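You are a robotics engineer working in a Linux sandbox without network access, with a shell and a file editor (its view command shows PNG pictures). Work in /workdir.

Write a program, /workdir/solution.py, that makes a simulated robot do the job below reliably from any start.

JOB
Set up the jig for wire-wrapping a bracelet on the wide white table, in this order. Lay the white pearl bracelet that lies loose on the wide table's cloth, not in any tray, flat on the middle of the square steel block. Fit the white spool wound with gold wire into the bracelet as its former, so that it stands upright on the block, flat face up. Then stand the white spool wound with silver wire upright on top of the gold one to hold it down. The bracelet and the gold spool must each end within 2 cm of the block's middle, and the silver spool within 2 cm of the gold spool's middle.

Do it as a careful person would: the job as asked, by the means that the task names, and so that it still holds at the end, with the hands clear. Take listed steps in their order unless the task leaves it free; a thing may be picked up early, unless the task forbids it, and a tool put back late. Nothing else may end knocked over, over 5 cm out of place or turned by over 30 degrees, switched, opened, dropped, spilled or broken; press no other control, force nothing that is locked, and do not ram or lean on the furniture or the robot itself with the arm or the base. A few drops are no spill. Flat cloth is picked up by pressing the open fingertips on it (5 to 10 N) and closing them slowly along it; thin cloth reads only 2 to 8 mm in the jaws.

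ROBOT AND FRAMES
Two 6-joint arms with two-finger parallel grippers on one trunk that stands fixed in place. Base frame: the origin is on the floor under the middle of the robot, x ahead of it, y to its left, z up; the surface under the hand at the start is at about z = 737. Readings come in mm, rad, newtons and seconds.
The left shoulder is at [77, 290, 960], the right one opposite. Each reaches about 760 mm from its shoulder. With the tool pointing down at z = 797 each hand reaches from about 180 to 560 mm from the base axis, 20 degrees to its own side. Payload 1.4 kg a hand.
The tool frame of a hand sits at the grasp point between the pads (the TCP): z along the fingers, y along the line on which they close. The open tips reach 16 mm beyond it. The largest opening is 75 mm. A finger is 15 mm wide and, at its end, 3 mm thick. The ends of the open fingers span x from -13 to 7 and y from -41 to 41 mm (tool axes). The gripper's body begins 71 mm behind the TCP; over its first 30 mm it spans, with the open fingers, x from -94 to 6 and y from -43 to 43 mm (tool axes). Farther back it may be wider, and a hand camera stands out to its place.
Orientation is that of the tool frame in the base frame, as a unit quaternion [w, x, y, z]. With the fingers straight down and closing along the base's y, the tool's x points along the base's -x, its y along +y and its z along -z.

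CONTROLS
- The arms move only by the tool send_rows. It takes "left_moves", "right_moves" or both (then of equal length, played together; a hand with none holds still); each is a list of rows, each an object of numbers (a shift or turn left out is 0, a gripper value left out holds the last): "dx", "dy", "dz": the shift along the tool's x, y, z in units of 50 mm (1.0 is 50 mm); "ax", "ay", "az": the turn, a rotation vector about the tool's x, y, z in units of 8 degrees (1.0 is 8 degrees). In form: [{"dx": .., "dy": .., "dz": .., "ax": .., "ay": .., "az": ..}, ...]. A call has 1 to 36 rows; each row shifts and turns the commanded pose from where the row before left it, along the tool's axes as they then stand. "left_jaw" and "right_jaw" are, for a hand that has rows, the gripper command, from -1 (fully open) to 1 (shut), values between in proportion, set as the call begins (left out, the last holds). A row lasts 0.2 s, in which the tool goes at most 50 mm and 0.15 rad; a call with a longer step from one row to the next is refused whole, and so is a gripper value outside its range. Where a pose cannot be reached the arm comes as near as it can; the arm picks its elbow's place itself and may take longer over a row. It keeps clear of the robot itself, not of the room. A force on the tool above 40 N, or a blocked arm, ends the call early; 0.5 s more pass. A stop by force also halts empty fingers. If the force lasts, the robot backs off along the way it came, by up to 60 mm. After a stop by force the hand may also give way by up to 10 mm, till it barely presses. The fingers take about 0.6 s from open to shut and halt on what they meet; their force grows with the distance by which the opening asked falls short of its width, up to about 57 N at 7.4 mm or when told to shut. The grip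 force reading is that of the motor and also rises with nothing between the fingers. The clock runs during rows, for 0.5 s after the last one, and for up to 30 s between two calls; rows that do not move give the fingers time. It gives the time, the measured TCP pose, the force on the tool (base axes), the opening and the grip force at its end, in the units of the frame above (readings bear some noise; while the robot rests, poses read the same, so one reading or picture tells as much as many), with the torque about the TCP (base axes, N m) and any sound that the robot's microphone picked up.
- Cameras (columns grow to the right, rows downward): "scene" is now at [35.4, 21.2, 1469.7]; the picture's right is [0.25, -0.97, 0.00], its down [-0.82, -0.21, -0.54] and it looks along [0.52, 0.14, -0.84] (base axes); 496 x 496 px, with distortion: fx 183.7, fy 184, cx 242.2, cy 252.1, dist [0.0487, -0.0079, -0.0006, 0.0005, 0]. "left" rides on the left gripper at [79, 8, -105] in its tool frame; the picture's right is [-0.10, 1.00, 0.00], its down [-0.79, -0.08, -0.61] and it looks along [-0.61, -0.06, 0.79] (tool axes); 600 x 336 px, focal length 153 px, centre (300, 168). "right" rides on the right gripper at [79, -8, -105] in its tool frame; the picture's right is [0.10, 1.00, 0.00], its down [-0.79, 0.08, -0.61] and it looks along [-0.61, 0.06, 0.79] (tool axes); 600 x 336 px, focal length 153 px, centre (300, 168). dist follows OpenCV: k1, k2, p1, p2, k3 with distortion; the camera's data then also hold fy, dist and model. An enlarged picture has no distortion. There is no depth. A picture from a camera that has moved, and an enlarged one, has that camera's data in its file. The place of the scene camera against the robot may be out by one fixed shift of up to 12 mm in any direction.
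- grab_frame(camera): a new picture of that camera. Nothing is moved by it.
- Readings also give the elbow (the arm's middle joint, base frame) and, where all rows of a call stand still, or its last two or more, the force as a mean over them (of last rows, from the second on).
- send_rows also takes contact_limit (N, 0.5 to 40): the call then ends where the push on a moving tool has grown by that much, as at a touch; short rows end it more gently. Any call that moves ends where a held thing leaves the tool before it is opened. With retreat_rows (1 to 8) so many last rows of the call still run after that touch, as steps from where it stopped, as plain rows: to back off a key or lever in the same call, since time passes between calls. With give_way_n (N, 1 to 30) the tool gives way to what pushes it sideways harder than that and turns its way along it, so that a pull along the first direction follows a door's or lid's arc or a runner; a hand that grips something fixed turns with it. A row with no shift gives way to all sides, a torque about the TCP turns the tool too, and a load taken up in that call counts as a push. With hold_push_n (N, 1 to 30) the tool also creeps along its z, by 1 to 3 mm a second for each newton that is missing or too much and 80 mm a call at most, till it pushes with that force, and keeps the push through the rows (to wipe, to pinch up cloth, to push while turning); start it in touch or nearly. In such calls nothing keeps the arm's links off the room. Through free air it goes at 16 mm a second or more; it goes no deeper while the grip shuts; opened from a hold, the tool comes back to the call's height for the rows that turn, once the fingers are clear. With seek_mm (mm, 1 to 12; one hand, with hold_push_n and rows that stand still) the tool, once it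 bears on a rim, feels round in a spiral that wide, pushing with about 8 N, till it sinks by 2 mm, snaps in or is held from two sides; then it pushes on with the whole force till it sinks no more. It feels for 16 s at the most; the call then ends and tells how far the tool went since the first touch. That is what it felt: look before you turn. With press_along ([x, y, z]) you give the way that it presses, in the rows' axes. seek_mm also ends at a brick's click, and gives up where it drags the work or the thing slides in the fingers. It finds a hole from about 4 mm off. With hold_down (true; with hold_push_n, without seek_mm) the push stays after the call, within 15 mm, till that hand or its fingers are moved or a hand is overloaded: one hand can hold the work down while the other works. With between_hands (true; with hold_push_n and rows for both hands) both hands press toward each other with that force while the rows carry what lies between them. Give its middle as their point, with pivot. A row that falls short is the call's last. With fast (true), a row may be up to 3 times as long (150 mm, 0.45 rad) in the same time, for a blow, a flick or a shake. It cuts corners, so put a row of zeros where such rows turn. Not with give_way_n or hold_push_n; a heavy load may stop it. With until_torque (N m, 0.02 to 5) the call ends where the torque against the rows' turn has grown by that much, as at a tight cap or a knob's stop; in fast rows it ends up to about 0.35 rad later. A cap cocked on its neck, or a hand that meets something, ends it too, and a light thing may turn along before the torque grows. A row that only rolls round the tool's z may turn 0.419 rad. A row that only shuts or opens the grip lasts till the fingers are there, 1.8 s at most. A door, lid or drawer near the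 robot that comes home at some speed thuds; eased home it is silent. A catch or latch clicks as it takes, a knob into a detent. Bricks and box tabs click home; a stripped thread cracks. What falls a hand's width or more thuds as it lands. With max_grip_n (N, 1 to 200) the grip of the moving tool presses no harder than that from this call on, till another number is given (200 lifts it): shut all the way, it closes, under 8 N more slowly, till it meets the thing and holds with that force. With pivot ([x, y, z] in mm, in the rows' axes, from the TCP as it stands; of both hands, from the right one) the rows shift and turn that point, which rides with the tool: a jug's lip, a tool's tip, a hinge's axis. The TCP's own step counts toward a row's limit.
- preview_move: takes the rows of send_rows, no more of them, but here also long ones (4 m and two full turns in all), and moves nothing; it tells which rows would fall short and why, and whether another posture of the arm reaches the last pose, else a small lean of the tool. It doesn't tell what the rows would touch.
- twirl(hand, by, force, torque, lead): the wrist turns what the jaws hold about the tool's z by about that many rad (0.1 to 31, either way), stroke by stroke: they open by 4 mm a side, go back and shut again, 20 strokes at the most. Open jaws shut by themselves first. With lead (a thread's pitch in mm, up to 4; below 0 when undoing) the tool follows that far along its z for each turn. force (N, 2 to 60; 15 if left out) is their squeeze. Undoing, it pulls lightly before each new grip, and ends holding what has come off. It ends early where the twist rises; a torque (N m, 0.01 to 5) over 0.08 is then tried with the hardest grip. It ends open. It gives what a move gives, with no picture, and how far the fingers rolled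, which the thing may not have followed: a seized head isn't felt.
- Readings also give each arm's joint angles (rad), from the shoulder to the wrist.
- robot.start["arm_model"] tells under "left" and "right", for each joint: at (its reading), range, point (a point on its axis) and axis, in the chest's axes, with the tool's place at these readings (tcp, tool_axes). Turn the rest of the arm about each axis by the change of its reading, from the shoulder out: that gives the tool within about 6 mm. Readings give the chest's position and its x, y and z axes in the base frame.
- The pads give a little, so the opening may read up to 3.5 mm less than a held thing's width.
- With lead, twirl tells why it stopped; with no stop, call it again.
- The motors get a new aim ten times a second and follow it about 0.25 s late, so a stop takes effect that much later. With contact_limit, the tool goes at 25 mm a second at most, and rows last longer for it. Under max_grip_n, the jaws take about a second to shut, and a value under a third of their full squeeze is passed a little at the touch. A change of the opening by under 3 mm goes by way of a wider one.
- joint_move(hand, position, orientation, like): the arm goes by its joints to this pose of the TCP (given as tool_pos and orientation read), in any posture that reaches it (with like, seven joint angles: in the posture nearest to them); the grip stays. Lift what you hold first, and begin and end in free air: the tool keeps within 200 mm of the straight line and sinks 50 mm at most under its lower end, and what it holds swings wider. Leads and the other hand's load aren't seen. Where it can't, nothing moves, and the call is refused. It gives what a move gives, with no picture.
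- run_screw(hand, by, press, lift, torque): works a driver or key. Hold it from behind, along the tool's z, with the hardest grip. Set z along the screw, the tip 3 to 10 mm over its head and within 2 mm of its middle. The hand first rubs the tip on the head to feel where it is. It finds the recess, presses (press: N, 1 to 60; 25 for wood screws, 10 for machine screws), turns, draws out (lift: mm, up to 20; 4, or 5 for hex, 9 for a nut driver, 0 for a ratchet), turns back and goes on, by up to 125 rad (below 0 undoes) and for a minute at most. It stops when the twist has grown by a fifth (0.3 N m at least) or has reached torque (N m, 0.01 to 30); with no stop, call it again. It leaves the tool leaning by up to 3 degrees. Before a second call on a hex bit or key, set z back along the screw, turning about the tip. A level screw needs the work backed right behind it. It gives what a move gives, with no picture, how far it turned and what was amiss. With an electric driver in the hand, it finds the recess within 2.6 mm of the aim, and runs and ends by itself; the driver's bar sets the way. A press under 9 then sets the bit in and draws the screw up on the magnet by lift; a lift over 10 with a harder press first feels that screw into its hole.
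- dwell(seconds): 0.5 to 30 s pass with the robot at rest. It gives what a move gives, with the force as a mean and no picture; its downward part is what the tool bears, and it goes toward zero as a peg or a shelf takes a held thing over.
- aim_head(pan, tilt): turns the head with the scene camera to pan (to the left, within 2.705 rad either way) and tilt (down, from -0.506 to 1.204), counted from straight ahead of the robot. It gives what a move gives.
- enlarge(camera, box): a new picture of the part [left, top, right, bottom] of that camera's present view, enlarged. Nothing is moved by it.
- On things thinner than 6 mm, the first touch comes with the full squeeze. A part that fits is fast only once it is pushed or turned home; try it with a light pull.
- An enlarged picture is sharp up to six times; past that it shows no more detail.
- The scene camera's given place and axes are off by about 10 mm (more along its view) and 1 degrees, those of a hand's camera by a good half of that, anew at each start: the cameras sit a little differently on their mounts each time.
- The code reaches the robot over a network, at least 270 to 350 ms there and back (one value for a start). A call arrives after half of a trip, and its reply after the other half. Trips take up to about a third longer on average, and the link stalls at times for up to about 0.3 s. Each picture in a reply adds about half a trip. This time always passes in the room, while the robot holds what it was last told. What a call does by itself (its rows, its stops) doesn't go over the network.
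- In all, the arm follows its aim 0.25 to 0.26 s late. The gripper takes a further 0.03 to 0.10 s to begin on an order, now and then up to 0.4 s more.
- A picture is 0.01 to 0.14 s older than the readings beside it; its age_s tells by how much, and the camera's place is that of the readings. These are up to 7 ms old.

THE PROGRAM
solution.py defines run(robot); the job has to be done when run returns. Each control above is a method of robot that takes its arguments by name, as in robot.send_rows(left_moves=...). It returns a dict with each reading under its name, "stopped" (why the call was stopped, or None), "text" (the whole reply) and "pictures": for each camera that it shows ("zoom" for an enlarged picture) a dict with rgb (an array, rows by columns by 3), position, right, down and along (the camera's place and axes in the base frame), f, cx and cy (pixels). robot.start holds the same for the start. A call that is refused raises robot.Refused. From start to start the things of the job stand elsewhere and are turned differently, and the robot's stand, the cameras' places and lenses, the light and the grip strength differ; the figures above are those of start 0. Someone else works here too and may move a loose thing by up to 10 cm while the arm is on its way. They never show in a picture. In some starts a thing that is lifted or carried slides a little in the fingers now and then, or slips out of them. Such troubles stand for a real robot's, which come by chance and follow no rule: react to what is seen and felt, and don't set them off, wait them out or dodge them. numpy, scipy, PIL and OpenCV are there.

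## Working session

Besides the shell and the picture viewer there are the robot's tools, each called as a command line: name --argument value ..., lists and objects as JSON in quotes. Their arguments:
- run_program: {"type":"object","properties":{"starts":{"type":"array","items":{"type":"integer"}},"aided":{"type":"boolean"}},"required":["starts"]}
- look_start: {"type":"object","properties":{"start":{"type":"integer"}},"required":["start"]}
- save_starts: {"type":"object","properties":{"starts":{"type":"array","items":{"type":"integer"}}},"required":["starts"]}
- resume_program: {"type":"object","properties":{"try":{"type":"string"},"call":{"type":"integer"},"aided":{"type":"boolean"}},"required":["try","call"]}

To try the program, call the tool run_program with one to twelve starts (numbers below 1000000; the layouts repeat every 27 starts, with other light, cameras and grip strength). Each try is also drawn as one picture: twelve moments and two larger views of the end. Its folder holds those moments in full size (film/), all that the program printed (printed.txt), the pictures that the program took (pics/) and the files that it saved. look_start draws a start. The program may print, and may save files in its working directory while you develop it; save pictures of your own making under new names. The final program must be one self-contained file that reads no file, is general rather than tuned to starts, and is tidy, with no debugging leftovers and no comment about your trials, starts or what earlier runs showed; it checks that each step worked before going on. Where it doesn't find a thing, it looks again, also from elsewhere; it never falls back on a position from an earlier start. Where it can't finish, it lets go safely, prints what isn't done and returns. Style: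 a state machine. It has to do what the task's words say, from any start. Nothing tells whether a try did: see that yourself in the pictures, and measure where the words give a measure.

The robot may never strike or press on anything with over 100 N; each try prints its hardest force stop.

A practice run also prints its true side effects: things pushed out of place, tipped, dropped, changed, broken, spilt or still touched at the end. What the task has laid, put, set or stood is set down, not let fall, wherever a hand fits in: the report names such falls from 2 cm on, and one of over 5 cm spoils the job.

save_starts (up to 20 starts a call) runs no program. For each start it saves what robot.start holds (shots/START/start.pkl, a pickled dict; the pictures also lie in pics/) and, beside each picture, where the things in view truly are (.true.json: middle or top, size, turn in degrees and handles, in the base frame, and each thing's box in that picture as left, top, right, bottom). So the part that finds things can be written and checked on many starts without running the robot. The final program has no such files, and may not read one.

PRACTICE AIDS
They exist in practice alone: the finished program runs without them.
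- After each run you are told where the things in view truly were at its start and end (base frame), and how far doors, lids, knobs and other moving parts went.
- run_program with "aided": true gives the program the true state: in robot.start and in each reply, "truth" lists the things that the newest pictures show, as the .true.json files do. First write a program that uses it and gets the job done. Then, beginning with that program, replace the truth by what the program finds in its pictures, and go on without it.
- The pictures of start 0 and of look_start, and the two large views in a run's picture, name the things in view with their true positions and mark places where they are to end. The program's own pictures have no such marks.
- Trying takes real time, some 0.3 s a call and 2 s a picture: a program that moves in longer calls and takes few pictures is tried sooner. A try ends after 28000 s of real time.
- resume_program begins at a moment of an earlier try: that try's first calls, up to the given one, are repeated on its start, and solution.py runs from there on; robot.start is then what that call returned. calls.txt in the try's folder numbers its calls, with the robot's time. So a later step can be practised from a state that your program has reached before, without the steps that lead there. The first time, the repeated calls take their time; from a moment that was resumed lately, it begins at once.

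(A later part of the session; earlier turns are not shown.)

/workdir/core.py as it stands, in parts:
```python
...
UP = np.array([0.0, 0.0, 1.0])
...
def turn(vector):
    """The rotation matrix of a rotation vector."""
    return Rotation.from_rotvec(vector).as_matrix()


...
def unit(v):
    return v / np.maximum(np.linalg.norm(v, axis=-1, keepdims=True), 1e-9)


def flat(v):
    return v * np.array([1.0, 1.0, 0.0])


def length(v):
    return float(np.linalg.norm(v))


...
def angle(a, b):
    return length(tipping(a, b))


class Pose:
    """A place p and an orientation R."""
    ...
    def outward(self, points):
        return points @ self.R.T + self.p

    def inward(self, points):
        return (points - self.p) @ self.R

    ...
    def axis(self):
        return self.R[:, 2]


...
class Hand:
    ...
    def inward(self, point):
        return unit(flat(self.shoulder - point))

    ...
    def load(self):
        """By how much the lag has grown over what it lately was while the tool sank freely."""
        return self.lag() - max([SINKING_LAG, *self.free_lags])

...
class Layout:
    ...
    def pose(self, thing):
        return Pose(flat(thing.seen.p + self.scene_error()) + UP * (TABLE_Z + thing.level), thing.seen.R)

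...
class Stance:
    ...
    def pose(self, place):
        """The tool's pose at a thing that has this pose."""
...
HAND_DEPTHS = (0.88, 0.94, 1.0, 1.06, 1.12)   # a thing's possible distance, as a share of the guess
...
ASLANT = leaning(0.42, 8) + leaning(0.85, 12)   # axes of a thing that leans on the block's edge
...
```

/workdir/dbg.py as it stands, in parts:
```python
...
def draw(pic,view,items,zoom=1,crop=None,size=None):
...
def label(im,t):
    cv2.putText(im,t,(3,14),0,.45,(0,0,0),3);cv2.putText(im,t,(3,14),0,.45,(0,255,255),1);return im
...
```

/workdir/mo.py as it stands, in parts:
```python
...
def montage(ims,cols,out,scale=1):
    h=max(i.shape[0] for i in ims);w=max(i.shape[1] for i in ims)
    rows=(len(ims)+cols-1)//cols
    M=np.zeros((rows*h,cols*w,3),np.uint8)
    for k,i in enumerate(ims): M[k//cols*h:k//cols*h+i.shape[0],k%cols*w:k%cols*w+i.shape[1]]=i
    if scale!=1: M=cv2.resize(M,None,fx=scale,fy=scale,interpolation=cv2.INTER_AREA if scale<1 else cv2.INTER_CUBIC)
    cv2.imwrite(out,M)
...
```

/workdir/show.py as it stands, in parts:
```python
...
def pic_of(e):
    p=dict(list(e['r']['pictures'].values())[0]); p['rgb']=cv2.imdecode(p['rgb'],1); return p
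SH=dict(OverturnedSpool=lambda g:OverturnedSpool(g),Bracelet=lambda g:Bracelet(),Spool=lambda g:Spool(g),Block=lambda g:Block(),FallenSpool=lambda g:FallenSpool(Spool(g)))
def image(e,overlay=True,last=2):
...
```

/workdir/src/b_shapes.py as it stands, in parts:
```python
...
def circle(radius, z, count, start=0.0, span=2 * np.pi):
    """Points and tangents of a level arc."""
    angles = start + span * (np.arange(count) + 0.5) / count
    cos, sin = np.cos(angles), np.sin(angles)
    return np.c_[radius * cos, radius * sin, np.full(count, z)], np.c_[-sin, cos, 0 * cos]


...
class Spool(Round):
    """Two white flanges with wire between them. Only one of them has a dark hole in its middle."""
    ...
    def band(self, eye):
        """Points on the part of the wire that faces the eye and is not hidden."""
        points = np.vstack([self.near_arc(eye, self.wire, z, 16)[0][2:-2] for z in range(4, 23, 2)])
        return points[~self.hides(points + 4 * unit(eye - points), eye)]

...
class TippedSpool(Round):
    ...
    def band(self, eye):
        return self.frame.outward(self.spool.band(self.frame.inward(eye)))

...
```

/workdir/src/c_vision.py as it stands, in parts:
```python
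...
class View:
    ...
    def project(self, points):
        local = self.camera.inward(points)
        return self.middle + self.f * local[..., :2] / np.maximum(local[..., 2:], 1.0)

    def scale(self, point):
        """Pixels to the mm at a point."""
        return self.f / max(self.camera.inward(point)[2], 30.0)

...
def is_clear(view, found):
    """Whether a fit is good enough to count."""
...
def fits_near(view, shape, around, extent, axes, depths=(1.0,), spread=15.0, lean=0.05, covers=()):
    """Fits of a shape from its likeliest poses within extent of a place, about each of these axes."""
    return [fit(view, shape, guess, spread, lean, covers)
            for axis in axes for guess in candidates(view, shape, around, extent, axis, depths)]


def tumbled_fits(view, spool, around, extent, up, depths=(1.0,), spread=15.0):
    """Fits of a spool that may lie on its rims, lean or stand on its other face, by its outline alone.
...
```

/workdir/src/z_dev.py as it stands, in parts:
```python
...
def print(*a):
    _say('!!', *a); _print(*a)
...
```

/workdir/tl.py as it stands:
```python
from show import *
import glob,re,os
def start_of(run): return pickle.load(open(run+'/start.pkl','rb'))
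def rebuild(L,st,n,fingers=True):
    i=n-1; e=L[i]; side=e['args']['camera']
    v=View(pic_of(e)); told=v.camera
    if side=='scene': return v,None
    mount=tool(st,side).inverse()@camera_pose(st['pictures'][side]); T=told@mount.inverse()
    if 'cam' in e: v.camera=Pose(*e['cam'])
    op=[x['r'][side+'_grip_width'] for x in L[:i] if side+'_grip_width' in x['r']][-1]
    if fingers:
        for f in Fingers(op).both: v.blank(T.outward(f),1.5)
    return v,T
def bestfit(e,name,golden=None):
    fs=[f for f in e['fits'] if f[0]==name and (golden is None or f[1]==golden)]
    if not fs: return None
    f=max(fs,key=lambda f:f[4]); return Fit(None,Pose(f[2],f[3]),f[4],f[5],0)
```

run_program --starts '[0,2,6,22]' --aided true

```text
start 0: the program ran to its end; ended at 939 s after 593 calls; force stops 0; side effects: none; picture: runs/030_start0/film.png
truly, at the start (base frame, mm): pearl bracelet middle [538.0, -46.0, 749.0], turned 20.0 degrees; steel bench block middle [409.0, -75.0, 755.0], turned 164.0 degrees; wire spool middle [604.0, 93.0, 758.0], turned -98.0 degrees; wire spool middle [364.0, 41.0, 758.0], turned 161.0 degrees; silicone mat middle [510.0, 311.0, 746.0], turned 7.0 degrees; lemon napkin middle [510.0, 311.0, 745.0], its own corners [[384.0, 164.0, 745.0], [629.0, 158.0, 745.0], [636.0, 458.0, 745.0], [391.0, 464.0, 745.0]], 100% lying open; silicone mat middle [500.0, -410.0, 746.0], turned -1.0 degrees; gingham napkin middle [500.0, -410.0, 745.0], its own corners [[374.0, -557.0, 745.0], [619.0, -563.0, 745.0], [626.0, -263.0, 745.0], [381.0, -257.0, 745.0]], 100% lying open
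truly, at the end (base frame, mm): pearl bracelet middle [411.0, -71.0, 769.0], turned 30.0 degrees; steel bench block middle [409.0, -75.0, 755.0], turned 164.0 degrees; wire spool middle [412.0, -71.0, 778.0], turned 15.0 degrees; wire spool middle [406.0, -73.0, 804.0], turned 122.0 degrees; silicone mat middle [500.0, -410.0, 746.0], turned -1.0 degrees; gingham napkin middle [500.0, -410.0, 745.0], its own corners [[374.0, -557.0, 745.0], [619.0, -563.0, 745.0], [626.0, -263.0, 745.0], [381.0, -257.0, 745.0]], 100% lying open; silicone mat middle [510.0, 311.0, 746.0], turned 7.0 degrees; lemon napkin middle [510.0, 311.0, 745.0], its own corners [[384.0, 164.0, 745.0], [629.0, 158.0, 745.0], [636.0, 458.0, 745.0], [391.0, 464.0, 745.0]], 100% lying open; ultraviolet torch button middle [563.0, 642.0, 838.0], slid to -0.0 (shut 0.0, open 2.0); resin bottle cap middle [507.0, -685.0, 806.0], turned -17.0 degrees; ultraviolet torch middle [563.0, 642.0, 790.0], turned 61.0 degrees; resin bottle cap middle [622.0, 603.0, 806.0], turned 39.0 degrees; small resin bottle middle [507.0, -685.0, 770.0], turned -17.0 degrees; small resin bottle middle [622.0, 603.0, 770.0], turned 39.0 degrees; stirring stick middle [681.0, -501.0, 746.0], turned 13.0 degrees
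truly, parts that move: ultraviolet torch button slides from 0 (shut) to 2 (open) mm: -0 at the start, -0 to -0 on the way, -0 at the end; jet lighter trigger slides from 0 (shut) to 2 (open) mm: -0 at the start, -0 to -0 on the way, -0 at the end
lift: the left arm stopped: stopped in row 4 (left hand): the held thing left the tool; the commanded pose is now the measured one
DROP gold  -75.0, 755.0]t0 wire [503.0, -133.0, 773.0]t90 wire [364.0, 41.0, 758.0]t0
carry: dropped by the probe
DROP gold , -75.0, 755.0]t0 wire [553.0, -93.0, 773.0]t90 wire [364.0, 41.0, 758.0]t0
carry: dropped by the probe
DROP silv 75.0, 755.0]t0 wire [411.0, -71.0, 778.0]t0 wire [538.0, -103.0, 758.0]t180
carry: dropped by the probe
The jig is set up.

start 2: the program ran to its end; ended at 703 s after 505 calls; force stops 0; side effects: none; picture: runs/030_start2/film.png
truly, at the start (base frame, mm): pearl bracelet middle [547.0, -69.0, 749.0], turned 142.0 degrees; steel bench block middle [435.0, 87.0, 755.0], turned 165.0 degrees; wire spool middle [530.0, 210.0, 758.0], turned 145.0 degrees; wire spool middle [306.0, 92.0, 758.0], turned 74.0 degrees; resin bottle cap middle [457.0, -585.0, 806.0], turned -17.0 degrees; small resin bottle middle [457.0, -585.0, 770.0], turned -17.0 degrees; silicone mat middle [450.0, -310.0, 746.0], turned -1.0 degrees; gingham napkin middle [450.0, -310.0, 745.0], its own corners [[324.0, -457.0, 745.0], [569.0, -463.0, 745.0], [576.0, -163.0, 745.0], [331.0, -157.0, 745.0]], 100% lying open; necklace cord middle [411.0, -656.0, 746.0]; ultraviolet torch middle [514.0, -637.0, 790.0], turned 48.0 degrees; stirring stick middle [631.0, -401.0, 746.0], turned 13.0 degrees; clear tub middle [640.0, -561.0, 770.0], turned 0.0 degrees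; stirring stick middle [647.0, -398.0, 746.0], turned 13.0 degrees; tissue pompom middle [622.0, -757.0, 862.0], turned -20.0 degrees; silicone mat middle [460.0, 411.0, 746.0], turned 7.0 degrees; lemon napkin middle [460.0, 411.0, 745.0], its own corners [[334.0, 264.0, 745.0], [579.0, 258.0, 745.0], [586.0, 558.0, 745.0], [341.0, 564.0, 745.0]], 100% lying open
truly, at the end (base frame, mm): pearl bracelet middle [429.0, 95.0, 769.0], turned 160.0 degrees; steel bench block middle [435.0, 87.0, 755.0], turned 165.0 degrees; wire spool middle [429.0, 95.0, 778.0], turned 116.0 degrees; wire spool middle [435.0, 102.0, 804.0], turned 79.0 degrees; silicone mat middle [460.0, 411.0, 746.0], turned 7.0 degrees; lemon napkin middle [460.0, 411.0, 745.0], its own corners [[334.0, 264.0, 745.0], [579.0, 258.0, 745.0], [586.0, 558.0, 745.0], [341.0, 564.0, 745.0]], 100% lying open; silicone mat middle [450.0, -310.0, 746.0], turned -1.0 degrees; gingham napkin middle [450.0, -310.0, 745.0], its own corners [[324.0, -457.0, 745.0], [569.0, -463.0, 745.0], [576.0, -163.0, 745.0], [331.0, -157.0, 745.0]], 100% lying open; resin bottle cap middle [457.0, -585.0, 806.0], turned -17.0 degrees; small resin bottle middle [457.0, -585.0, 770.0], turned -17.0 degrees; ultraviolet torch button middle [514.0, -637.0, 838.0], slid to -0.0 (shut 0.0, open 2.0); necklace cord middle [411.0, -656.0, 746.0]; ultraviolet torch middle [514.0, -637.0, 790.0], turned 48.0 degrees; stirring stick middle [631.0, -401.0, 746.0], turned 13.0 degrees; stirring stick middle [647.0, -398.0, 746.0], turned 13.0 degrees; clear tub middle [640.0, -561.0, 770.0], turned 0.0 degrees
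truly, parts that move: ultraviolet torch button slides from 0 (shut) to 2 (open) mm: -0 at the start, -0 to -0 on the way, -0 at the end
DROP gold 0, 87.0, 755.0]t0 wire [404.0, 172.0, 768.0]t25 wire [306.0, 92.0, 758.0]t0
carry: dropped by the probe
carry: the left arm stopped: stopped in row 9 (left hand): the held thing left the tool; the commanded pose is now the measured one
inspect: the bracelet is not as it should be
descend: the gold spool is no longer where it was seen
lift: the left arm stopped: stopped in row 6 (left hand): the held thing left the tool; the commanded pose is now the measured one
lift: the left arm stopped: stopped in row 2 (left hand): the held thing left the tool; the commanded pose is now the measured one
DROP silv .0, 87.0, 755.0]t0 wire [429.0, 95.0, 778.0]t0 wire [452.0, 54.0, 792.0]t38
carry: dropped by the probe
The jig is set up.

start 6: the program ran to its end; ended at 713 s after 465 calls; force stops 0; side effects: none; picture: runs/030_start6/film.png
truly, at the start (base frame, mm): pearl bracelet middle [410.0, -130.0, 749.0], turned -59.0 degrees; steel bench block middle [559.0, -50.0, 755.0], turned 169.0 degrees; wire spool middle [625.0, 118.0, 758.0], turned -82.0 degrees; wire spool middle [436.0, 153.0, 758.0], turned 56.0 degrees; silicone mat middle [500.0, -360.0, 746.0], turned -1.0 degrees; gingham napkin middle [500.0, -360.0, 745.0], its own corners [[374.0, -507.0, 745.0], [619.0, -513.0, 745.0], [626.0, -213.0, 745.0], [381.0, -207.0, 745.0]], 100% lying open; silicone mat middle [510.0, 361.0, 746.0], turned 7.0 degrees; lemon napkin middle [510.0, 361.0, 745.0], its own corners [[384.0, 214.0, 745.0], [629.0, 208.0, 745.0], [636.0, 508.0, 745.0], [391.0, 514.0, 745.0]], 100% lying open
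truly, at the end (base frame, mm): pearl bracelet middle [557.0, -56.0, 769.0], turned -62.0 degrees; steel bench block middle [559.0, -50.0, 755.0], turned 169.0 degrees; wire spool middle [557.0, -56.0, 778.0], turned -137.0 degrees; wire spool middle [555.0, -58.0, 804.0], turned -59.0 degrees; silicone mat middle [500.0, -360.0, 746.0], turned -1.0 degrees; gingham napkin middle [500.0, -360.0, 745.0], its own corners [[374.0, -507.0, 745.0], [619.0, -513.0, 745.0], [626.0, -213.0, 745.0], [381.0, -207.0, 745.0]], 100% lying open; silicone mat middle [510.0, 361.0, 746.0], turned 7.0 degrees; lemon napkin middle [510.0, 361.0, 745.0], its own corners [[384.0, 214.0, 745.0], [629.0, 208.0, 745.0], [636.0, 508.0, 745.0], [391.0, 514.0, 745.0]], 100% lying open; resin bottle cap middle [507.0, -635.0, 806.0], turned -17.0 degrees; small resin bottle middle [507.0, -635.0, 770.0], turned -17.0 degrees; ultraviolet torch button middle [564.0, -687.0, 838.0], slid to -0.0 (shut 0.0, open 2.0); ultraviolet torch button middle [563.0, 692.0, 838.0], slid to -0.0 (shut 0.0, open 2.0); necklace cord middle [461.0, -706.0, 746.0]; ultraviolet torch middle [564.0, -687.0, 790.0], turned 48.0 degrees; ultraviolet torch middle [563.0, 692.0, 790.0], turned 61.0 degrees; resin bottle cap middle [622.0, 653.0, 806.0], turned 39.0 degrees
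truly, parts that move: ultraviolet torch button slides from 0 (shut) to 2 (open) mm: -0 at the start, -0 to -0 on the way, -0 at the end; jet lighter trigger slides from 0 (shut) to 2 (open) mm: -0 at the start, -0 to -0 on the way, -0 at the end
lift: the left arm stopped: stopped in row 5 (left hand): the held thing left the tool; the commanded pose is now the measured one
DROP gold 50.0, 755.0]t0 wire [506.0, -163.0, 758.0]t180 wire [436.0, 153.0, 758.0]t0
carry: dropped by the probe
turn_over: the left arm stopped: out of reach
DROP gold  -50.0, 755.0]t0 wire [491.0, -66.0, 771.0]t35 wire [436.0, 153.0, 758.0]t0
carry: dropped by the probe
DROP silv  -50.0, 755.0]t0 wire [556.0, -56.0, 778.0]t0 wire [572.0, -151.0, 758.0]t0
carry: dropped by the probe
The jig is set up.

start 22: the program ran to its end; ended at 1686 s after 844 calls; force stops 0; side effects: wire spool tipped; picture: runs/030_start22/film.png
truly, at the start (base frame, mm): pearl bracelet middle [469.0, -133.0, 749.0], turned 112.0 degrees; steel bench block middle [433.0, -10.0, 755.0], turned 72.0 degrees; wire spool middle [567.0, 23.0, 758.0], turned 81.0 degrees; wire spool middle [369.0, 119.0, 758.0], turned 55.0 degrees; silicone mat middle [460.0, 361.0, 746.0], turned 7.0 degrees; lemon napkin middle [460.0, 361.0, 745.0], its own corners [[334.0, 214.0, 745.0], [579.0, 208.0, 745.0], [586.0, 508.0, 745.0], [341.0, 514.0, 745.0]], 100% lying open; silicone mat middle [450.0, -360.0, 746.0], turned -1.0 degrees; gingham napkin middle [450.0, -360.0, 745.0], its own corners [[324.0, -507.0, 745.0], [569.0, -513.0, 745.0], [576.0, -213.0, 745.0], [331.0, -207.0, 745.0]], 100% lying open; stirring stick middle [647.0, 163.0, 746.0], turned 25.0 degrees; stirring stick middle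 [662.0, 170.0, 746.0], turned 25.0 degrees; stirring stick middle [631.0, -451.0, 746.0], turned 13.0 degrees; jet lighter middle [778.0, -286.0, 799.0], turned 93.0 degrees; stirring stick middle [647.0, -448.0, 746.0], turned 13.0 degrees
truly, at the end (base frame, mm): pearl bracelet middle [429.0, -2.0, 769.0], turned 108.0 degrees; steel bench block middle [433.0, -10.0, 755.0], turned 72.0 degrees; wire spool middle [429.0, -3.0, 778.0], turned -116.0 degrees; wire spool middle [431.0, 159.0, 758.0], turned 9.0 degrees; silicone mat middle [450.0, -360.0, 746.0], turned -1.0 degrees; gingham napkin middle [450.0, -360.0, 745.0], its own corners [[324.0, -507.0, 745.0], [569.0, -513.0, 745.0], [576.0, -213.0, 745.0], [331.0, -207.0, 745.0]], 100% lying open; silicone mat middle [460.0, 361.0, 746.0], turned 7.0 degrees; lemon napkin middle [460.0, 361.0, 745.0], its own corners [[334.0, 214.0, 745.0], [579.0, 208.0, 745.0], [586.0, 508.0, 745.0], [341.0, 514.0, 745.0]], 100% lying open; resin bottle cap middle [457.0, -635.0, 806.0], turned -17.0 degrees; small resin bottle middle [457.0, -635.0, 770.0], turned -17.0 degrees; ultraviolet torch button middle [514.0, -687.0, 838.0], slid to -0.0 (shut 0.0, open 2.0); ultraviolet torch button middle [513.0, 692.0, 838.0], slid to -0.0 (shut 0.0, open 2.0); stirring stick middle [631.0, -451.0, 746.0], turned 13.0 degrees; resin bottle cap middle [572.0, 653.0, 806.0], turned 39.0 degrees; ultraviolet torch middle [514.0, -687.0, 790.0], turned 48.0 degrees; necklace cord middle [411.0, -706.0, 746.0]
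truly, parts that move: ultraviolet torch button slides from 0 (shut) to 2 (open) mm: -0 at the start, -0 to -0 on the way, -0 at the end
descend: the gold spool is no longer where it was seen
DROP gold  -10.0, 755.0]t0 wire [393.0, -94.0, 773.0]t90 wire [369.0, 119.0, 758.0]t0
carry: dropped by the probe
DROP gold 10.0, 755.0]t0 wire [379.0, -125.0, 758.0]t180 wire [369.0, 119.0, 758.0]t0
carry: dropped by the probe
DROP silv  -10.0, 755.0]t0 wire [429.0, -2.0, 778.0]t0 wire [454.0, 111.0, 758.0]t180
carry: dropped by the probe
approach: the right hand does not see the silver spool
approach: the right hand does not see the silver spool
approach: the left hand does not see the silver spool
approach: the right hand does not see the silver spool
lift: the left arm stopped: stopped in row 6 (left hand): the held thing left the tool; the commanded pose is now the measured one
carry: the left arm stopped: stopped in row 5 (left hand): the held thing left the tool; the commanded pose is now the measured one
carry: the left arm stopped: stopped in row 6 (left hand): the held thing left the tool; the commanded pose is now the measured one
approach: the right hand does not see the silver spool
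approach: the left hand does not see the silver spool
approach: the left hand does not see the silver spool
approach: the right hand does not see the silver spool
approach: the left hand does not see the silver spool
Not done: placing the silver spool.
```

```bash
cd /workdir; grep -E "^!!|choose|search|scene|DROP|turn_over|put_aside" runs/030_start22/trace.txt | sed -e 's/array//g' -e 's/mount.*//' -e 's/\[(\[.*//' -e 's/Sp0.* Sp/Sp/' -e 's/pearl.*steel[^w]*//' -e 's/Bl0.*//' | cut -c1-125 | awk '/DROP silv/{f=1} f' | head -90
```

```text
DROP silv [426.   16.  744.6] wire [429.0, -2.0, 778.0]t0 wire [454.0, 111.0, 758.0]t180
!! carry: dropped by the probe
  search steel block [434.3  -9.7 740.1] lean [-1.5  0.6] 419 
  scene silver spool [450.3   5.9]  q 0.55 other 0.54
choose silver spool right tilt 6 swing -25 0.0 spot None 
  search silver spool [444.5 -55.6 751. ] lean [ 7.2 30.9] 432 Ov0.12/1.0 Ov0.04/1.0 Ov0.04/1.0 Ov0.04/1.0 Ov0.03/1.0 
choose silver spool right tilt 28 swing 25 0.0 spot None 
!! approach: the right hand does not see the silver spool
  scene silver spool [450.3   5.9]  q 0.55 other 0.55
choose silver spool right tilt 6 swing -25 0.0 spot None 
  search silver spool [415.8 -55.5 769.3] lean [ 7.7 32.3] 448 Ov0.08/1.0 Ov0.04/1.0 Ov0.04/1.0 Ov0.13/1.0 Ov0.04/1.0 
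choose silver spool right tilt 20 swing 0 0.0 spot None 
!! approach: the right hand does not see the silver spool
  scene silver spool [450.3   5.9]  q 0.55 other 0.55
choose silver spool right tilt 6 swing -25 0.0 spot None 
  search silver spool [407.  -53.2 770.2] lean [ 6.2 28.2] 462 Ov0.18/1.0 Ov0.05/1.0 Ov0.09/1.0 Ov0.08/1.0 Ov0.06/1.0 
choose silver spool right tilt 16 swing 0 0.0 spot None 
  search silver spool [407.6 -71.4 802.1] lean [-65.2  18.6] 466 Sp0.06/1.0 
choose silver spool left tilt 4 swing -50 0.0 spot None 
!! approach: the left hand does not see the silver spool
  scene silver spool [450.4   5.9]  q 0.55 other 0.55
choose silver spool right tilt 6 swing -25 0.0 spot None 
  search silver spool [435.8 -56.9 757.1] lean [ 6.9 30.3] 483 Ov0.07/1.0 Ov0.04/1.0 Ov0.05/0.9 Ov0.03/0.9 Ov0.09/1.0 
choose silver spool right tilt 24 swing 0 0.0 spot None 
!! approach: the right hand does not see the silver spool
  scene silver spool [450.4   5.8]  q 0.55 other 0.55
choose silver spool right tilt 6 swing -25 0.0 spot None 
  search silver spool [412.5 -54.4 768.9] lean [ 8.9 32.6] 499 Ov0.07/1.0 Ov0.03/1.0 Ov0.07/1.0 Ov0.06/1.0 Ov0.05/1.0 
choose silver spool right tilt 20 swing 0 0.0 spot None 
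  search silver spool [419.9 -72.4 795. ] lean [-64.2  18.8] 503 Sp0.21/1.0 
choose silver spool left tilt 6 swing -25 0.0 spot None 
  search silver spool [421.8  13.3 787.3] lean [62.2 17. ] 506 Sp0.15/0.4 
choose silver spool right tilt 12 swing -98 0.0 spot None 
  search silver spool [453.1 119.6 742.7] lean [ 1.3 -0.7] 511 Ov0.25/1.0 Ov0.23/1.0 Ov0.23/1.0 Ov0.30/1.0 Ov0.17/1.0 
choose silver spool left tilt 50 swing 0 0.0 spot [428.1 135.  745. ] 
  search silver spool [458.3 101.8 748.3] lean [-0.8 -1.2] 514 Sp0.07/0.8 
== turn_over silver spool
== put_aside silver spool
choose silver spool left tilt 40 swing 0 0.0 spot [425.2 135.  745. ] 
  search silver spool [423.5 141.9 740.2] lean [-2.6 -0.2] 558 Ov0.16/1.0 Ov0.24/1.0 Ov0.17/1.0 Ov0.17/1.0 Ov0.19/1.0 
== turn_over silver spool
== put_aside silver spool
  scene silver spool [404.5 149.9]  q 0.00 other 0.53
choose silver spool left tilt 12 swing 0 0.0 spot None 
  search silver spool [422.5 139.1 742.5] lean [-3.3 -0.2] 601 Sp0.52/1.0 
!! lift: the left arm stopped: stopped in row 6 (left hand): the held thing left the tool; the commanded pose is now the meas
  search silver spool [413.4 143.6 742.9] lean [-3.  -0.7] 622 Sp0.30/1.0 Ov0.25/1.0 Ov0.26/1.0 Ov0.28/1.0 Ov0.40/1.0 
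  search steel block [434.  -10.2 740.8] lean [-1.8 -0. ] 626 
choose silver spool left tilt 12 swing 0 0.0 spot None 
  search silver spool [413.7 142.7 742.9] lean [-3.3 -0.3] 637 Ov0.18/1.0 Ov0.24/1.0 Ov0.25/1.0 Ov0.40/1.0 Ov0.21/1.0 
!! carry: the left arm stopped: stopped in row 5 (left hand): the held thing left the tool; the commanded pose is now the mea
  search silver spool [413.3 116.2 743.5] lean [-3.5 -0.2] 659 Ov0.17/0.9 Ov0.18/0.9 Sp0.18/1.0 
  search steel block [435.8 -10.  739.4] lean [-1.1  1.1] 663 
choose silver spool left tilt 12 swing 0 0.0 spot None 
  search silver spool [414.9 114.8 743.2] lean [-3.3 -0. ] 674 Ov0.19/1.0 Ov0.22/1.0 Ov0.14/1.0 Ov0.12/1.0 Ov0.14/1.0 
!! carry: the left arm stopped: stopped in row 6 (left hand): the held thing left the tool; the commanded pose is now the mea
  search silver spool [442.3  68.7 741. ] lean [-2.5  0.3] 705 Ov0.31/1.0 Ov0.47/1.0 Ov0.47/1.0 Ov0.32/1.0 Ov0.33/1.0 
  search steel block [434.4 -10.  740.7] lean [-1.7  0.2] 709 
choose silver spool left tilt -20 swing 0 0.0 spot [429.3 135.  745. ] 
  search silver spool [443.5  70.6 747.2] lean [-2.6  0.3] 721 Sp0.20/1.0 Ov0.18/1.0 Ov0.20/1.0 Ov0.18/1.0 Ov0.18/1.0 
== turn_over silver spool
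== put_aside silver spool
  scene silver spool [450.4   4.7]  q 0.42 other 0.53
choose silver spool right tilt 6 swing -25 0.0 spot None 
!! approach: the right hand does not see the silver spool
  scene silver spool [450.4   4.7]  q 0.53 other 0.53
choose silver spool left tilt 4 swing 50 0.0 spot None 
!! approach: the left hand does not see the silver spool
choose silver spool left tilt 40 swing 0 0.0 spot [429.3 135.  745. ] 
  search silver spool [447.4  33.7 749.6] lean [-39.2  34.5] 800 Sp0.26/1.0 
choose silver spool left tilt 20 swing 50 0.0 spot None 
!! approach: the left hand does not see the silver spool
  scene silver spool [450.4   4.7]  q 0.42 other 0.53
choose silver spool right tilt 6 swing -25 0.0 spot None 
  search silver spool [406.9 -54.2 769.1] lean [ 6.1 27.5] 814 Sp0.18/1.0 Ov0.22/1.0 Ov0.04/1.0 Ov0.12/1.0 Ov0.12/0.8 
choose silver spool right tilt 16 swing 0 0.0 spot None 
!! approach: the right hand does not see the silver spool
  scene silver spool [450.4   4.7]  q 0.52 other 0.53
choose silver spool right tilt 6 swing -25 0.0 spot None 
  search silver spool [405.  -54.5 771.3] lean [ 7.1 29.3] 828 Ov0.20/1.0 Ov0.13/1.0 Ov0.20/1.0 Ov0.05/1.0 Ov0.21/1.0 
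choose silver spool right tilt 16 swing 0 0.0 spot None 
  search silver spool [391.4 -62.7 792.5] lean [-64.5  18.6] 832 Sp0.35/0.9 
choose silver spool left tilt 12 swing 98 0.0 spot None 
  search silver spool [402.3 -50.6 769.3] lean [-12.5   2.7] 837 Sp0.17/1.0 
choose silver spool left tilt 40 swing 0 0.0 spot [402.3 135.  745. ] 
!! approach: the left hand does not see the silver spool
!! Not done: placing the silver spool.
```

```bash
cd /workdir && grep -B8 -A22 "^!! turn_over" runs/030_start6/trace.txt | cut -c1-150 | sed -e 's/array//g' -e 's/F \[.*\] w/w/'
```

```text
   181 mv l t282.8 p [ 505.8 -165.7  769.8] d [-0.4  1.  -2.1] lag [ 0.1 -0.5  7.8] w 54.4 17.3 span 478  
  held [17.5 -0.2 22.3] lean [-0.1 -1.1] 182 Ov0.53/0.8 Ov0.53/0.8 Ov0.44/0.8 Ov0.45/0.8
== lift gold spool
   183 mv l t285.5 p [ 500.2 -159.5  780.7] d [-5.6  7.3 10.4] lag [ -5.5   5.7 -18.3] w 54.4 17.3 span 480  
   184 mv l t287.1 p [ 500.4 -159.1  807.4] d [ 0.2  0.4 26.7] lag [ -5.3   6.1 -18.7] w 54.4 17.2 span 482  
  held [19.6  0.6 19.1] lean [1.5 0.2] 185 Ov0.53/0.8 Ov0.53/0.8 Ov0.53/0.8 Ov0.34/0.8
== turn_over gold spool
   186 mv l t291.1 p [ 444.3 -106.8  826.1] d [-56.3  53.3  18.1] lag [0. 0. 0.] w 54.4 17.2 span 516  
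!! turn_over: the left arm stopped: out of reach
== recover gold spool
   187 mv l t292.3 p [ 444.5 -106.6  826.7] d [0.2 0.2 0.6] lag [0.2 0.2 0.6] w 54.4 17.2 span 516  
== put_aside gold spool
   188 mv l t293.8 p [434.  -95.  817.2] d [-10.5  11.6  -9.5] lag [ -2.1   3.1 -14.5] w 54.4 17.0 span 505  
   189 mv l t295.3 p [431.4 -92.7 832.2] d [-2.6  2.3 15. ] lag [ -1.9   2.5 -14.5] w 54.4 16.8 span 505  
   190 mv l t298.7 p [381.5 -48.9 828.6] d [-49.9  43.8  -3.6] lag [ 1.3 -1.  -4.1] w 54.4 17.5 span 503  
   192 mv l t308.4 p [ 495.5 -138.6  839.1] d [114.  -89.7  10.5] lag [-1.8 -0.3 -1.9] w 54.4 17.0 span 503  
   193 mv l t312.0 p [ 498.  -157.7  798.3] d [  2.5 -19.1 -40.8] lag [2.5 2.4 4. ] w 54.4 16.9 span 503  
   194 mv l t313.9 p [ 491.7 -161.   786.1] d [ -6.3  -3.3 -12.2] lag [3.7 0.9 5.5] w 54.4 16.7 span 503  
   195 mv l t315.5 p [ 491.  -161.4  785.3] d [-0.7 -0.4 -0.8] lag [ 5.5 -1.6  9.6] w 54.4 17.3 span 503  
   196 mv l t316.9 p [ 490.5 -161.5  785.1] d [-0.5 -0.1 -0.2] lag [ 7.  -4.2 13.6] w 54.4 16.7 span 503  
   197 mv l t318.4 p [ 489.5 -161.3  785. ] d [-1.   0.2 -0.1] lag [ 7.6 -6.7 17.5] w 54.4 16.9 span 503  
   198 mv l t319.7 p [ 489.4 -161.2  784.9] d [-0.1  0.1 -0.1] lag [ 7.9 -7.3 19.8] w 54.4 16.7 span 503  
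== release gold spool
   199 mv l t321.0 p [ 491.7 -161.4  786. ] d [ 2.3 -0.2  1.1] lag [ 2.3 -0.2  1.1] w 54.4 17.3 span 503  
   200 mv l t322.8 p [ 494.6 -164.5  791.9] d [ 2.9 -3.1  5.9] lag [ 5.2 -3.3  7. ] w 74.3 0.0 span 503  
   201 mv l t325.0 p [ 489.3 -157.8  831.8] d [-5.3  6.7 39.9] lag [ -0.1   3.4 -15.1] w 74.7 0.1 span 504  
== revisit gold spool
   202 mv l t326.5 p [ 489.  -157.3  861.3] d [-0.3  0.5 29.5] lag [  1.    2.4 -13.7] w 74.7 0.0 span 506  
   203 mv l t331.9 p [ 333.1  398.3 1003.1] d [-155.9  555.6  141.8] lag [ 3.  -1.8  3. ] w 74.7 0.0 span 482  
   204 mv r t335.4 p [558.3 -52.1 839.3] d [ 227.1  345.6 -156.9] lag [-0.1  0.4  4.7] w 75.0 0.1 span 484  
  search steel block [553.4 -48.2 734.8] lean [2.5 4.1] 205 Bl0.62/1.0 Bl0.50/0.9 Bl0.53/0.9 Bl0.62/1.0 mount [ 1.9  4.4 -3.7]
```

```bash
cd /workdir && cat > t_s.py <<'E'
from tl import *
run='runs/030_start22'; L=load(run); st=start_of(run); ims=[]
print([(e['n'],e['args']['camera'][0]) for e in L if e['call']=='enlarge' and 410<e['n']<470])
def show(n,near=None):
    e=L[n-1]; v,T=rebuild(L,st,n); fs=[f for f in e['fits'] if f[0] in SH and not f[1] and f[0] not in('Block','Bracelet')]
    if near is not None: fs=[f for f in fs if length(flat(f[2]-near))<4]
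    if not fs: ims.append(image(e,False)); return
    f=max(fs,key=lambda f:f[4]); sh=SH[f[0]](False); p=Pose(f[2],f[3])
    print(n,f[0],round(f[4],2),round(f[5],2),f[2],p.axis,'band',len(sh.band(p.inward(v.camera.p))))
    ims.append(label(draw(pic_of(e),v,[(sh,p)]),f'{n} {f[4]:.2f}'))
import sys
for n,near in ((415,None),(417,None),(426,None),(427,None),(432,[444.5,-55.6,0]),(448,[415.8,-55.5,0]),(466,[407.6,-71.4,0]),(506,[421.8,13.3,0])):
    if L[n-1]['call']=='enlarge': show(n,near and np.array(near))
montage(ims,3,'v/m.png',0.8)
E
python t_s.py
```

```text
[(413, 'l'), (415, 'l'), (419, 'r'), (420, 'r'), (425, 's'), (426, 's'), (427, 's'), (428, 's'), (430, 'r'), (432, 'r'), (434, 'r'), (436, 'r'), (441, 's'), (442, 's'), (443, 's'), (444, 's'), (446, 'r'), (448, 'r'), (450, 'r'), (452, 'r'), (457, 's'), (458, 's'), (459, 's'), (460, 's'), (462, 'r'), (464, 'r'), (466, 'r'), (469, 'l')]
415 Spool 0.53 1.0 [430.6 -18.3 780.9] [-0.3  0.5  0.8] band 0
432 Spool 0.54 0.31 [444.5 -55.6 751. ] [ 0.5 -0.1  0.9] band 120
448 Spool 0.46 0.32 [415.8 -55.5 769.3] [ 0.5 -0.1  0.8] band 120
466 Spool 0.39 0.89 [407.6 -71.4 802.1] [0.3 0.9 0.4] band 120
506 Spool 0.42 0.39 [421.8  13.3 787.3] [ 0.2 -0.9  0.4] band 114
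```

View /workdir/v/m.png

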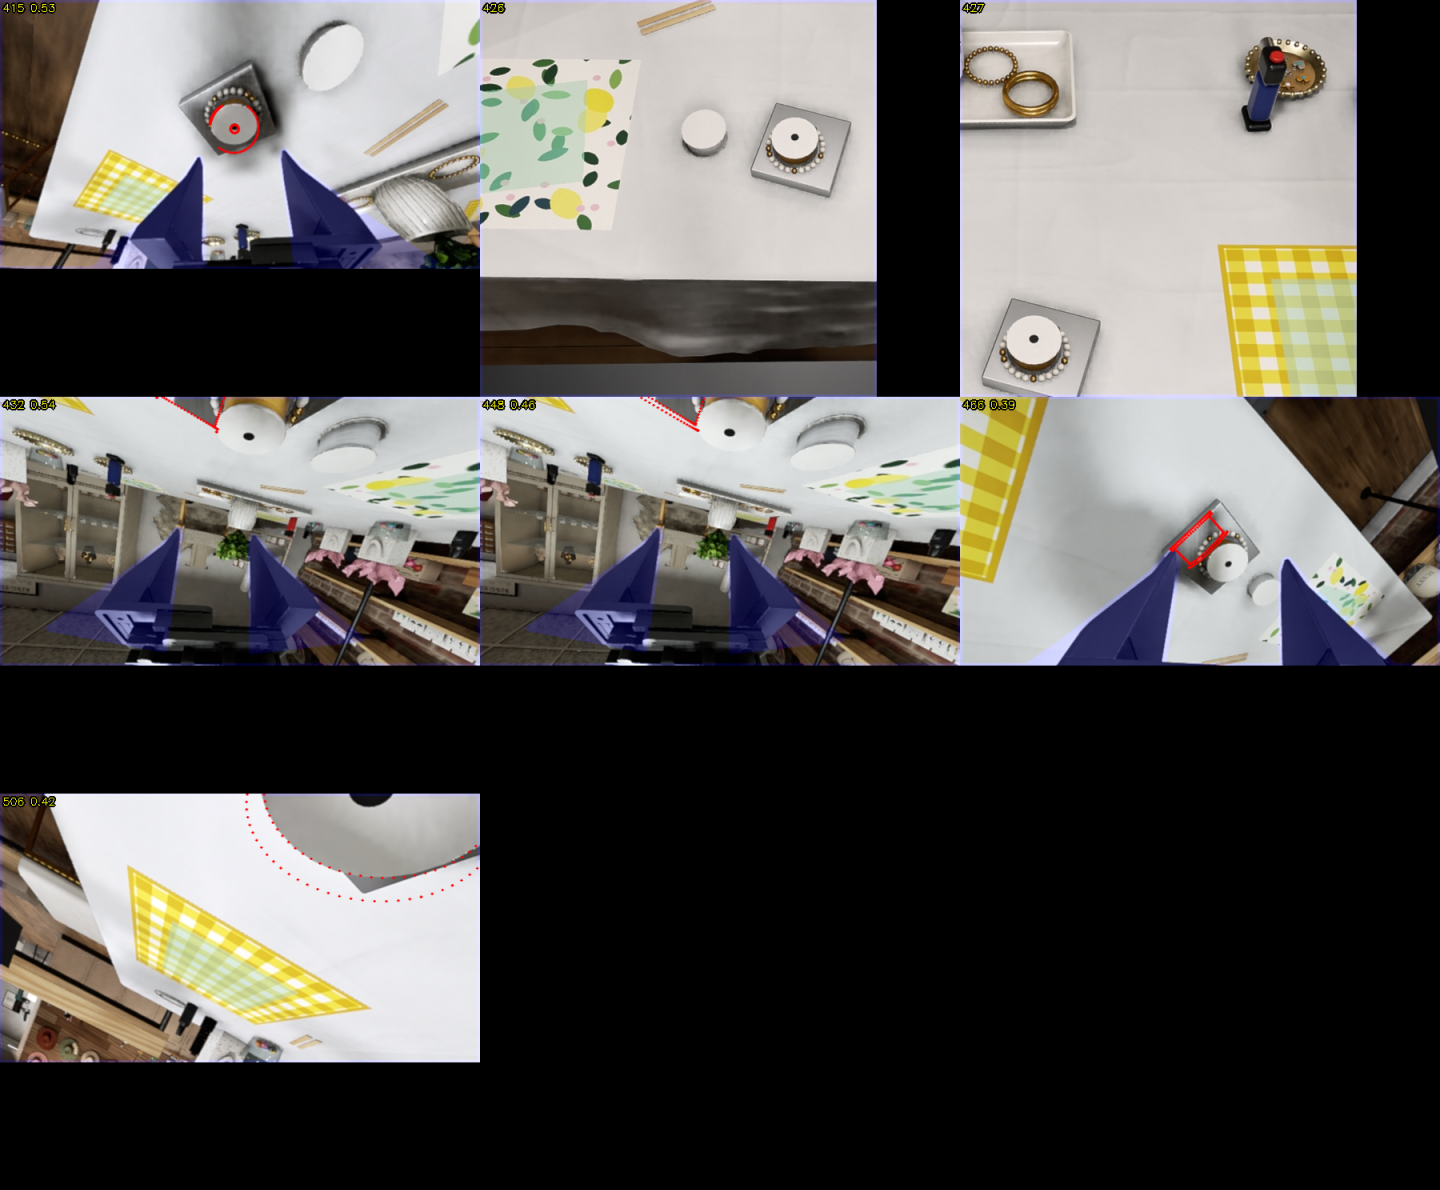

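```bash
cd /workdir && cat > t_set.py <<'E'
# collects the hand pictures in which a disturbed spool was searched for, with the truth
from tl import *
cases=[]
for run in sorted(glob.glob('runs/02[89]_*')+glob.glob('runs/030_*')):
    L=load(run); st=start_of(run); last=None
    for e in L:
        if e['call']!='enlarge' or e['args']['camera']=='scene': continue
        fa=[f for f in e['fits'] if f[0]=='FallenSpool']
        if not fa or len(e['fits'])<30: continue
        golden=fa[0][1]; T=e['r'].get('truth') or []; T=T['things'] if isinstance(T,dict) else T
        sp=[t for t in T if t['name']=='wire spool']; bl=[t for t in T if t['name']=='steel bench block']
        key=(golden,e['args']['camera'],tuple(np.round(e['cam'][0]/15)),e['args']['box'][2]-e['args']['box'][0]>400)
        if any(c['run']==run and c['key']==key for c in cases): continue
        around=np.median([f[6] for f in e['fits'] if f[0]=='Spool'][:40],axis=0)
        cases.append(dict(run=run,n=e['n'],golden=golden,key=key,sp=[(t['centre'],t['tilt']) for t in sp],bl=bl and (bl[0]['centre'],bl[0]['yaw']),around=around,wide=e['args']['box'][2]-e['args']['box'][0]))
pickle.dump(cases,open('cases.pkl','wb')); print(len(cases))
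for c in cases[::9]: print(c['run'][5:],c['n'],c['golden'],c['sp'],c['bl'],c['around'],c['wide'])
E
python t_set.py
```

```text
246
028_start0 146 True [([532.0, -83.0, 758.0], 180), ([364.0, 41.0, 758.0], 0)] ([409.0, -75.0, 755.0], 164.0) [409.  -55.7 778.5] 229
028_start2 188 True [([480.0, 172.0, 776.0], 113), ([306.0, 92.0, 758.0], 0)] ([435.0, 87.0, 755.0], 165.0) [472.2 110.2 782.9] 188
028_start2 264 True [([311.0, -2.0, 758.0], 180), ([306.0, 92.0, 758.0], 0)] ([435.0, 87.0, 755.0], 165.0) [ 337.  -190.2  771.7] 134
028_start2 328 True [([311.0, -2.0, 758.0], 180), ([306.0, 92.0, 758.0], 0)] ([435.0, 87.0, 755.0], 165.0) [ 246.4 -237.   806.6] 472
028_start2 390 True [([311.0, -2.0, 758.0], 180), ([306.0, 92.0, 758.0], 0)] ([435.0, 87.0, 755.0], 165.0) [ 444.7 -444.2  791.6] 327
028_start2 471 True [([311.0, -2.0, 758.0], 180), ([306.0, 92.0, 758.0], 0)] ([435.0, 87.0, 755.0], 165.0) [238.3 -97.3 791.4] 467
028_start22 228 True [([380.0, -92.0, 773.0], 90), ([369.0, 119.0, 758.0], 0)] ([433.0, -10.0, 755.0], 72.0) [ 373.9 -103.2  744.8] 191
028_start39 196 True [([542.0, 41.0, 770.0], 31), ([470.0, 159.0, 758.0], 0)] ([474.0, 27.0, 755.0], 30.0) [552.2  31.5 759.4] 179
028_start4 192 True [([430.0, 64.0, 758.0], 180), ([386.0, 106.0, 758.0], 0)] ([383.0, -52.0, 755.0], -108.0) [450.4 -41.  785.1] 468
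028_start4 239 True [([430.0, 64.0, 758.0], 180), ([386.0, 106.0, 758.0], 0)] ([383.0, -52.0, 755.0], -108.0) [ 348.7 -261.7  761.6] 382
028_start4 318 True [([430.0, 64.0, 758.0], 180), ([386.0, 106.0, 758.0], 0)] ([383.0, -52.0, 755.0], -108.0) [248.6 163.4 759.4] 147
028_start6 247 True [([481.0, -66.0, 768.0], 24), ([436.0, 153.0, 758.0], 0)] ([559.0, -50.0, 755.0], 169.0) [470.7 -67.3 743.5] 190
029_start0 113 True [([593.0, 96.0, 758.0], 0), ([364.0, 41.0, 758.0], 0)] ([409.0, -75.0, 755.0], 164.0) [580.7 102.2 754.6] 179
029_start0 280 True [([346.0, 150.0, 758.0], 180), ([364.0, 41.0, 758.0], 0)] ([409.0, -75.0, 755.0], 164.0) [343.1 159.6 742. ] 179
029_start2 155 True [([380.0, 194.0, 773.0], 90), ([306.0, 92.0, 758.0], 0)] ([435.0, 87.0, 755.0], 165.0) [384.3 198.8 747.6] 192
029_start39 145 True [([965.0, -718.0, 13.0], 0), ([470.0, 159.0, 758.0], 0)] ([474.0, 27.0, 755.0], 30.0) [455.7   9.1 808.6] 540
029_start4 138 True [([391.0, 46.0, 773.0], 90), ([389.0, 101.0, 758.0], 0)] ([383.0, -52.0, 755.0], -108.0) [376.4 -92.6 775.1] 532
029_start4 365 False [([380.0, -56.0, 778.0], 0), ([330.0, 31.0, 767.0], 22)] ([383.0, -52.0, 755.0], -108.0) [373.9 -46.2 780.9] 540
030_start0 151 True [([503.0, -133.0, 773.0], 90), ([364.0, 41.0, 758.0], 0)] ([409.0, -75.0, 755.0], 164.0) [ 484.4 -145.4  767.2] 159
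030_start0 493 False [([411.0, -71.0, 778.0], 0), ([543.0, -148.0, 773.0], 90)] ([409.0, -75.0, 755.0], 164.0) [ 559.1 -157.8  776.9] 144
030_start2 368 False [([430.0, 93.0, 778.0], 0), ([304.0, 97.0, 758.0], 0)] ([435.0, 87.0, 755.0], 165.0) [297.8  96.5 756.1] 166
030_start22 131 True [([393.0, -94.0, 773.0], 90), ([369.0, 119.0, 758.0], 0)] ([433.0, -10.0, 755.0], 72.0) [406.7   2.3 774.1] 499
030_start22 432 False [([429.0, -2.0, 778.0], 0), ([454.0, 111.0, 758.0], 180)] ([433.0, -10.0, 755.0], 72.0) [446.3  -7.2 760.4] 540
030_start22 487 False [([429.0, -2.0, 778.0], 0), ([454.0, 111.0, 758.0], 180)] ([433.0, -10.0, 755.0], 72.0) [425.4  -3.6 768.4] 374
030_start22 659 False [([429.0, -2.0, 778.0], 0), ([415.0, 126.0, 758.0], 0)] ([433.0, -10.0, 755.0], 72.0) [404.1 120.  758.6] 175
030_start22 798 False [([429.0, -3.0, 778.0], 0), ([431.0, 159.0, 758.0], 180)] ([433.0, -10.0, 755.0], 72.0) [424.3 -20.2 770.3] 210
030_start22 842 False [([429.0, -3.0, 778.0], 0), ([431.0, 159.0, 758.0], 180)] ([433.0, -10.0, 755.0], 72.0) [425.  -23.  763.8] 540
030_start6 402 False [([556.0, -56.0, 778.0], 0), ([572.0, -151.0, 758.0], 0)] ([559.0, -50.0, 755.0], 169.0) [538.1 -66.  780.8] 200
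```

```bash
cd /workdir && cat > t_set2.py <<'E'
import os; os.environ['OMP_NUM_THREADS']='1'
from tl import *
import sys
cv2.setNumThreads(1)
cases=pickle.load(open('cases.pkl','rb')); keep=[]; cnt={}
for c in cases:
    k=(c['run'],c['golden'],str(c['sp']),c['wide']>300); cnt[k]=cnt.get(k,0)+1
    if cnt[k]<=(2 if c['golden'] else 7): keep.append(c)
part=int(sys.argv[1]); keep=keep[part::2]; out=[]; cur=None
print(len(keep),flush=True)
for c in keep:
    if cur!=c['run']: cur=c['run']; L=load(cur); st=start_of(cur)
    v,T=rebuild(L,st,c['n']); sp=Spool(c['golden']); ar=c['around'].copy(); ar[2]=745 if ar[2]<765 else 765; ext=140. if c['wide']>300 else 45.
    t=time.time()
    fs=[('U',f) for f in fits_near(v,sp,ar,ext,[UP],(0.76,0.82)+HAND_DEPTHS+(1.18,),lean=0.2)]
    fs+=[('A',f) for f in fits_near(v,sp,ar,ext,ASLANT,(0.76,0.82)+HAND_DEPTHS+(1.18,),lean=0.2)]
    g=flat(ar)+UP*745
    for p in [np.zeros(3)] if ext<50 else 60*circle(1.,0.,6)[0]:
        fs+=[('T',f) for f in tumbled_fits(v,sp,g+p,45.,UP,HAND_DEPTHS)]
    c['fits']=[(s,type(f.shape).__name__,f.pose.p,f.pose.R,f.quality,f.seen,f.weakest,bool(is_clear(v,f)),v.project(f.pose.outward(UP*f.shape.face)),v.scale(f.pose.p)) for s,f in fs if f.quality>0.2]
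    out.append(c); pickle.dump(out,open(f'cases_{part}.pkl','wb')); print(c['run'],c['n'],round(time.time()-t,1),flush=True)
E
(python t_set2.py 0 > s0.txt 2>&1 &) ; timeout 570 python t_set2.py 1 > s1.txt 2>&1; head -1 s0.txt s1.txt; wc -l s0.txt s1.txt; tail -2 s0.txt s1.txt
```

```text
==> s0.txt <==
86

==> s1.txt <==
85
  87 s0.txt
  84 s1.txt
 171 totaltail: option used in invalid context -- 2
```

```bash
cd /workdir && cat > t_set3.py <<'E'
from tl import *
C=pickle.load(open('cases_0.pkl','rb'))+pickle.load(open('cases_1.pkl','rb'))
def relief(c,p,margin):
    if not c['bl']: return 0
    b=Pose(c['bl'][0],turn(UP*np.radians(c['bl'][1]))); h=20. if np.abs(b.inward(p)[:2]).max()<50+margin else 0
    if length(flat(p-b.p))<37+margin: h=28
    if not c['golden'] and length(flat(p-b.p))<28+margin: h=46
    return h
rows=[]
for c in C:
    # the sought spool: gold is listed first
    tr=c['sp'][0 if c['golden'] else -1] if len(c['sp'])==2 else None
    fs=[]
    for s,name,p,R,q,seen,wk,clear,px,sc in c['fits']:
        pose=Pose(p,R); mid=pose.outward(UP*(27.5 if name[0]=='F' else 13)); lean=angle(pose.axis,UP)
        d=length(mid-np.array(tr[0])) if tr else 999
        tl_=90 if name[0]=='F' else np.degrees(lean); tt=min(tr[1],180-tr[1]) if tr else 0
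        low=p-28*unit(UP-pose.axis*pose.axis[2])*(lean>0.01)
        good=d<28 and abs(tl_-tt)<14
        fs.append(dict(s=s,name=name,q=q,seen=seen,wk=wk,clear=clear,px=px,sc=sc,good=good,low=low[2]-745,r0=relief(c,low,10),r1=relief(c,p,28),rm=relief(c,mid,-8),mid=mid,lean=tl_,d=d))
    c['fs']=fs; c['tr']=tr
def evaluate(tag,flt,show=False):
    res=dict(good=0,bad=0,none=0); lst=[]
    for c in C:
        fs=[f for f in c['fs'] if flt(f)]
        ok=[f for f in fs if f['clear'] and not any(o['q']>f['q'] and o['seen']>=.3 and length(o['px']-f['px'])<22*f['sc'] for o in fs)]
        b=max(ok,key=lambda f:f['q'],default=None); k='none' if not b else 'good' if b['good'] else 'bad'; res[k]+=1
        could=any(f['good'] and f['clear'] for f in c['fs'])
        if show and (k=='bad' or k=='none' and could):
            g=max([f for f in c['fs'] if f['good']],key=lambda f:f['q'],default=None)
            fm=lambda f: f and f"{f['s']}{f['name'][0]} q{f['q']:.2f} w{f['wk']:.2f} s{f['seen']:.2f} low{f['low']:.0f} r{f['r0']:.0f}/{f['r1']:.0f}/{f['rm']:.0f} lean{f['lean']:.0f} d{f['d']:.0f}"
            print('   ',c['run'][5:],c['n'],'G' if c['golden'] else 'S',c['tr'] and c['tr'][1],k,fm(b),'| true',fm(g))
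    print(tag,res)
if __name__=='__main__':
    rest=lambda f:-24<f['low']<f['r1']+24
    evaluate('now',rest)
    strict=lambda f:f['wk']>.6*f['q'] and f['q']>.33
    evaluate('noA',lambda f:rest(f) and f['s']!='A')
    evaluate('strictA',lambda f:rest(f) and (f['s']!='A' or strict(f)))
    evaluate('noA seen',lambda f:rest(f) and f['s']!='A' and f['seen']>.55)
    evaluate('A seen',lambda f:rest(f) and f['seen']>.55)
    evaluate('strictA seen',lambda f:rest(f) and (f['s']!='A' or strict(f)) and f['seen']>.55)
    evaluate('noA seen rest2',lambda f:-20<f['low']-f['r0']*0<f['r0']+18 and f['s']!='A' and f['seen']>.55,True)
E
python t_set3.py
```

```text
now {'good': 82, 'bad': 5, 'none': 82}
noA {'good': 82, 'bad': 5, 'none': 82}
strictA {'good': 82, 'bad': 4, 'none': 83}
noA seen {'good': 82, 'bad': 4, 'none': 83}
A seen {'good': 82, 'bad': 5, 'none': 82}
strictA seen {'good': 82, 'bad': 3, 'none': 84}
    030_start0 427 S 180 bad TF q0.40 w0.29 s1.00 low16 r0/46/0 lean90 d145 | true None
    030_start22 415 S 180 bad TO q0.48 w0.29 s1.00 low11 r46/46/46 lean68 d131 | true None
    030_start22 804 S 180 bad US q0.43 w0.28 s1.00 low32 r46/46/46 lean4 d166 | true None
    030_start22 830 S 180 bad TS q0.35 w0.22 s1.00 low13 r20/20/0 lean68 d224 | true None
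noA seen rest2 {'good': 82, 'bad': 4, 'none': 83}
```

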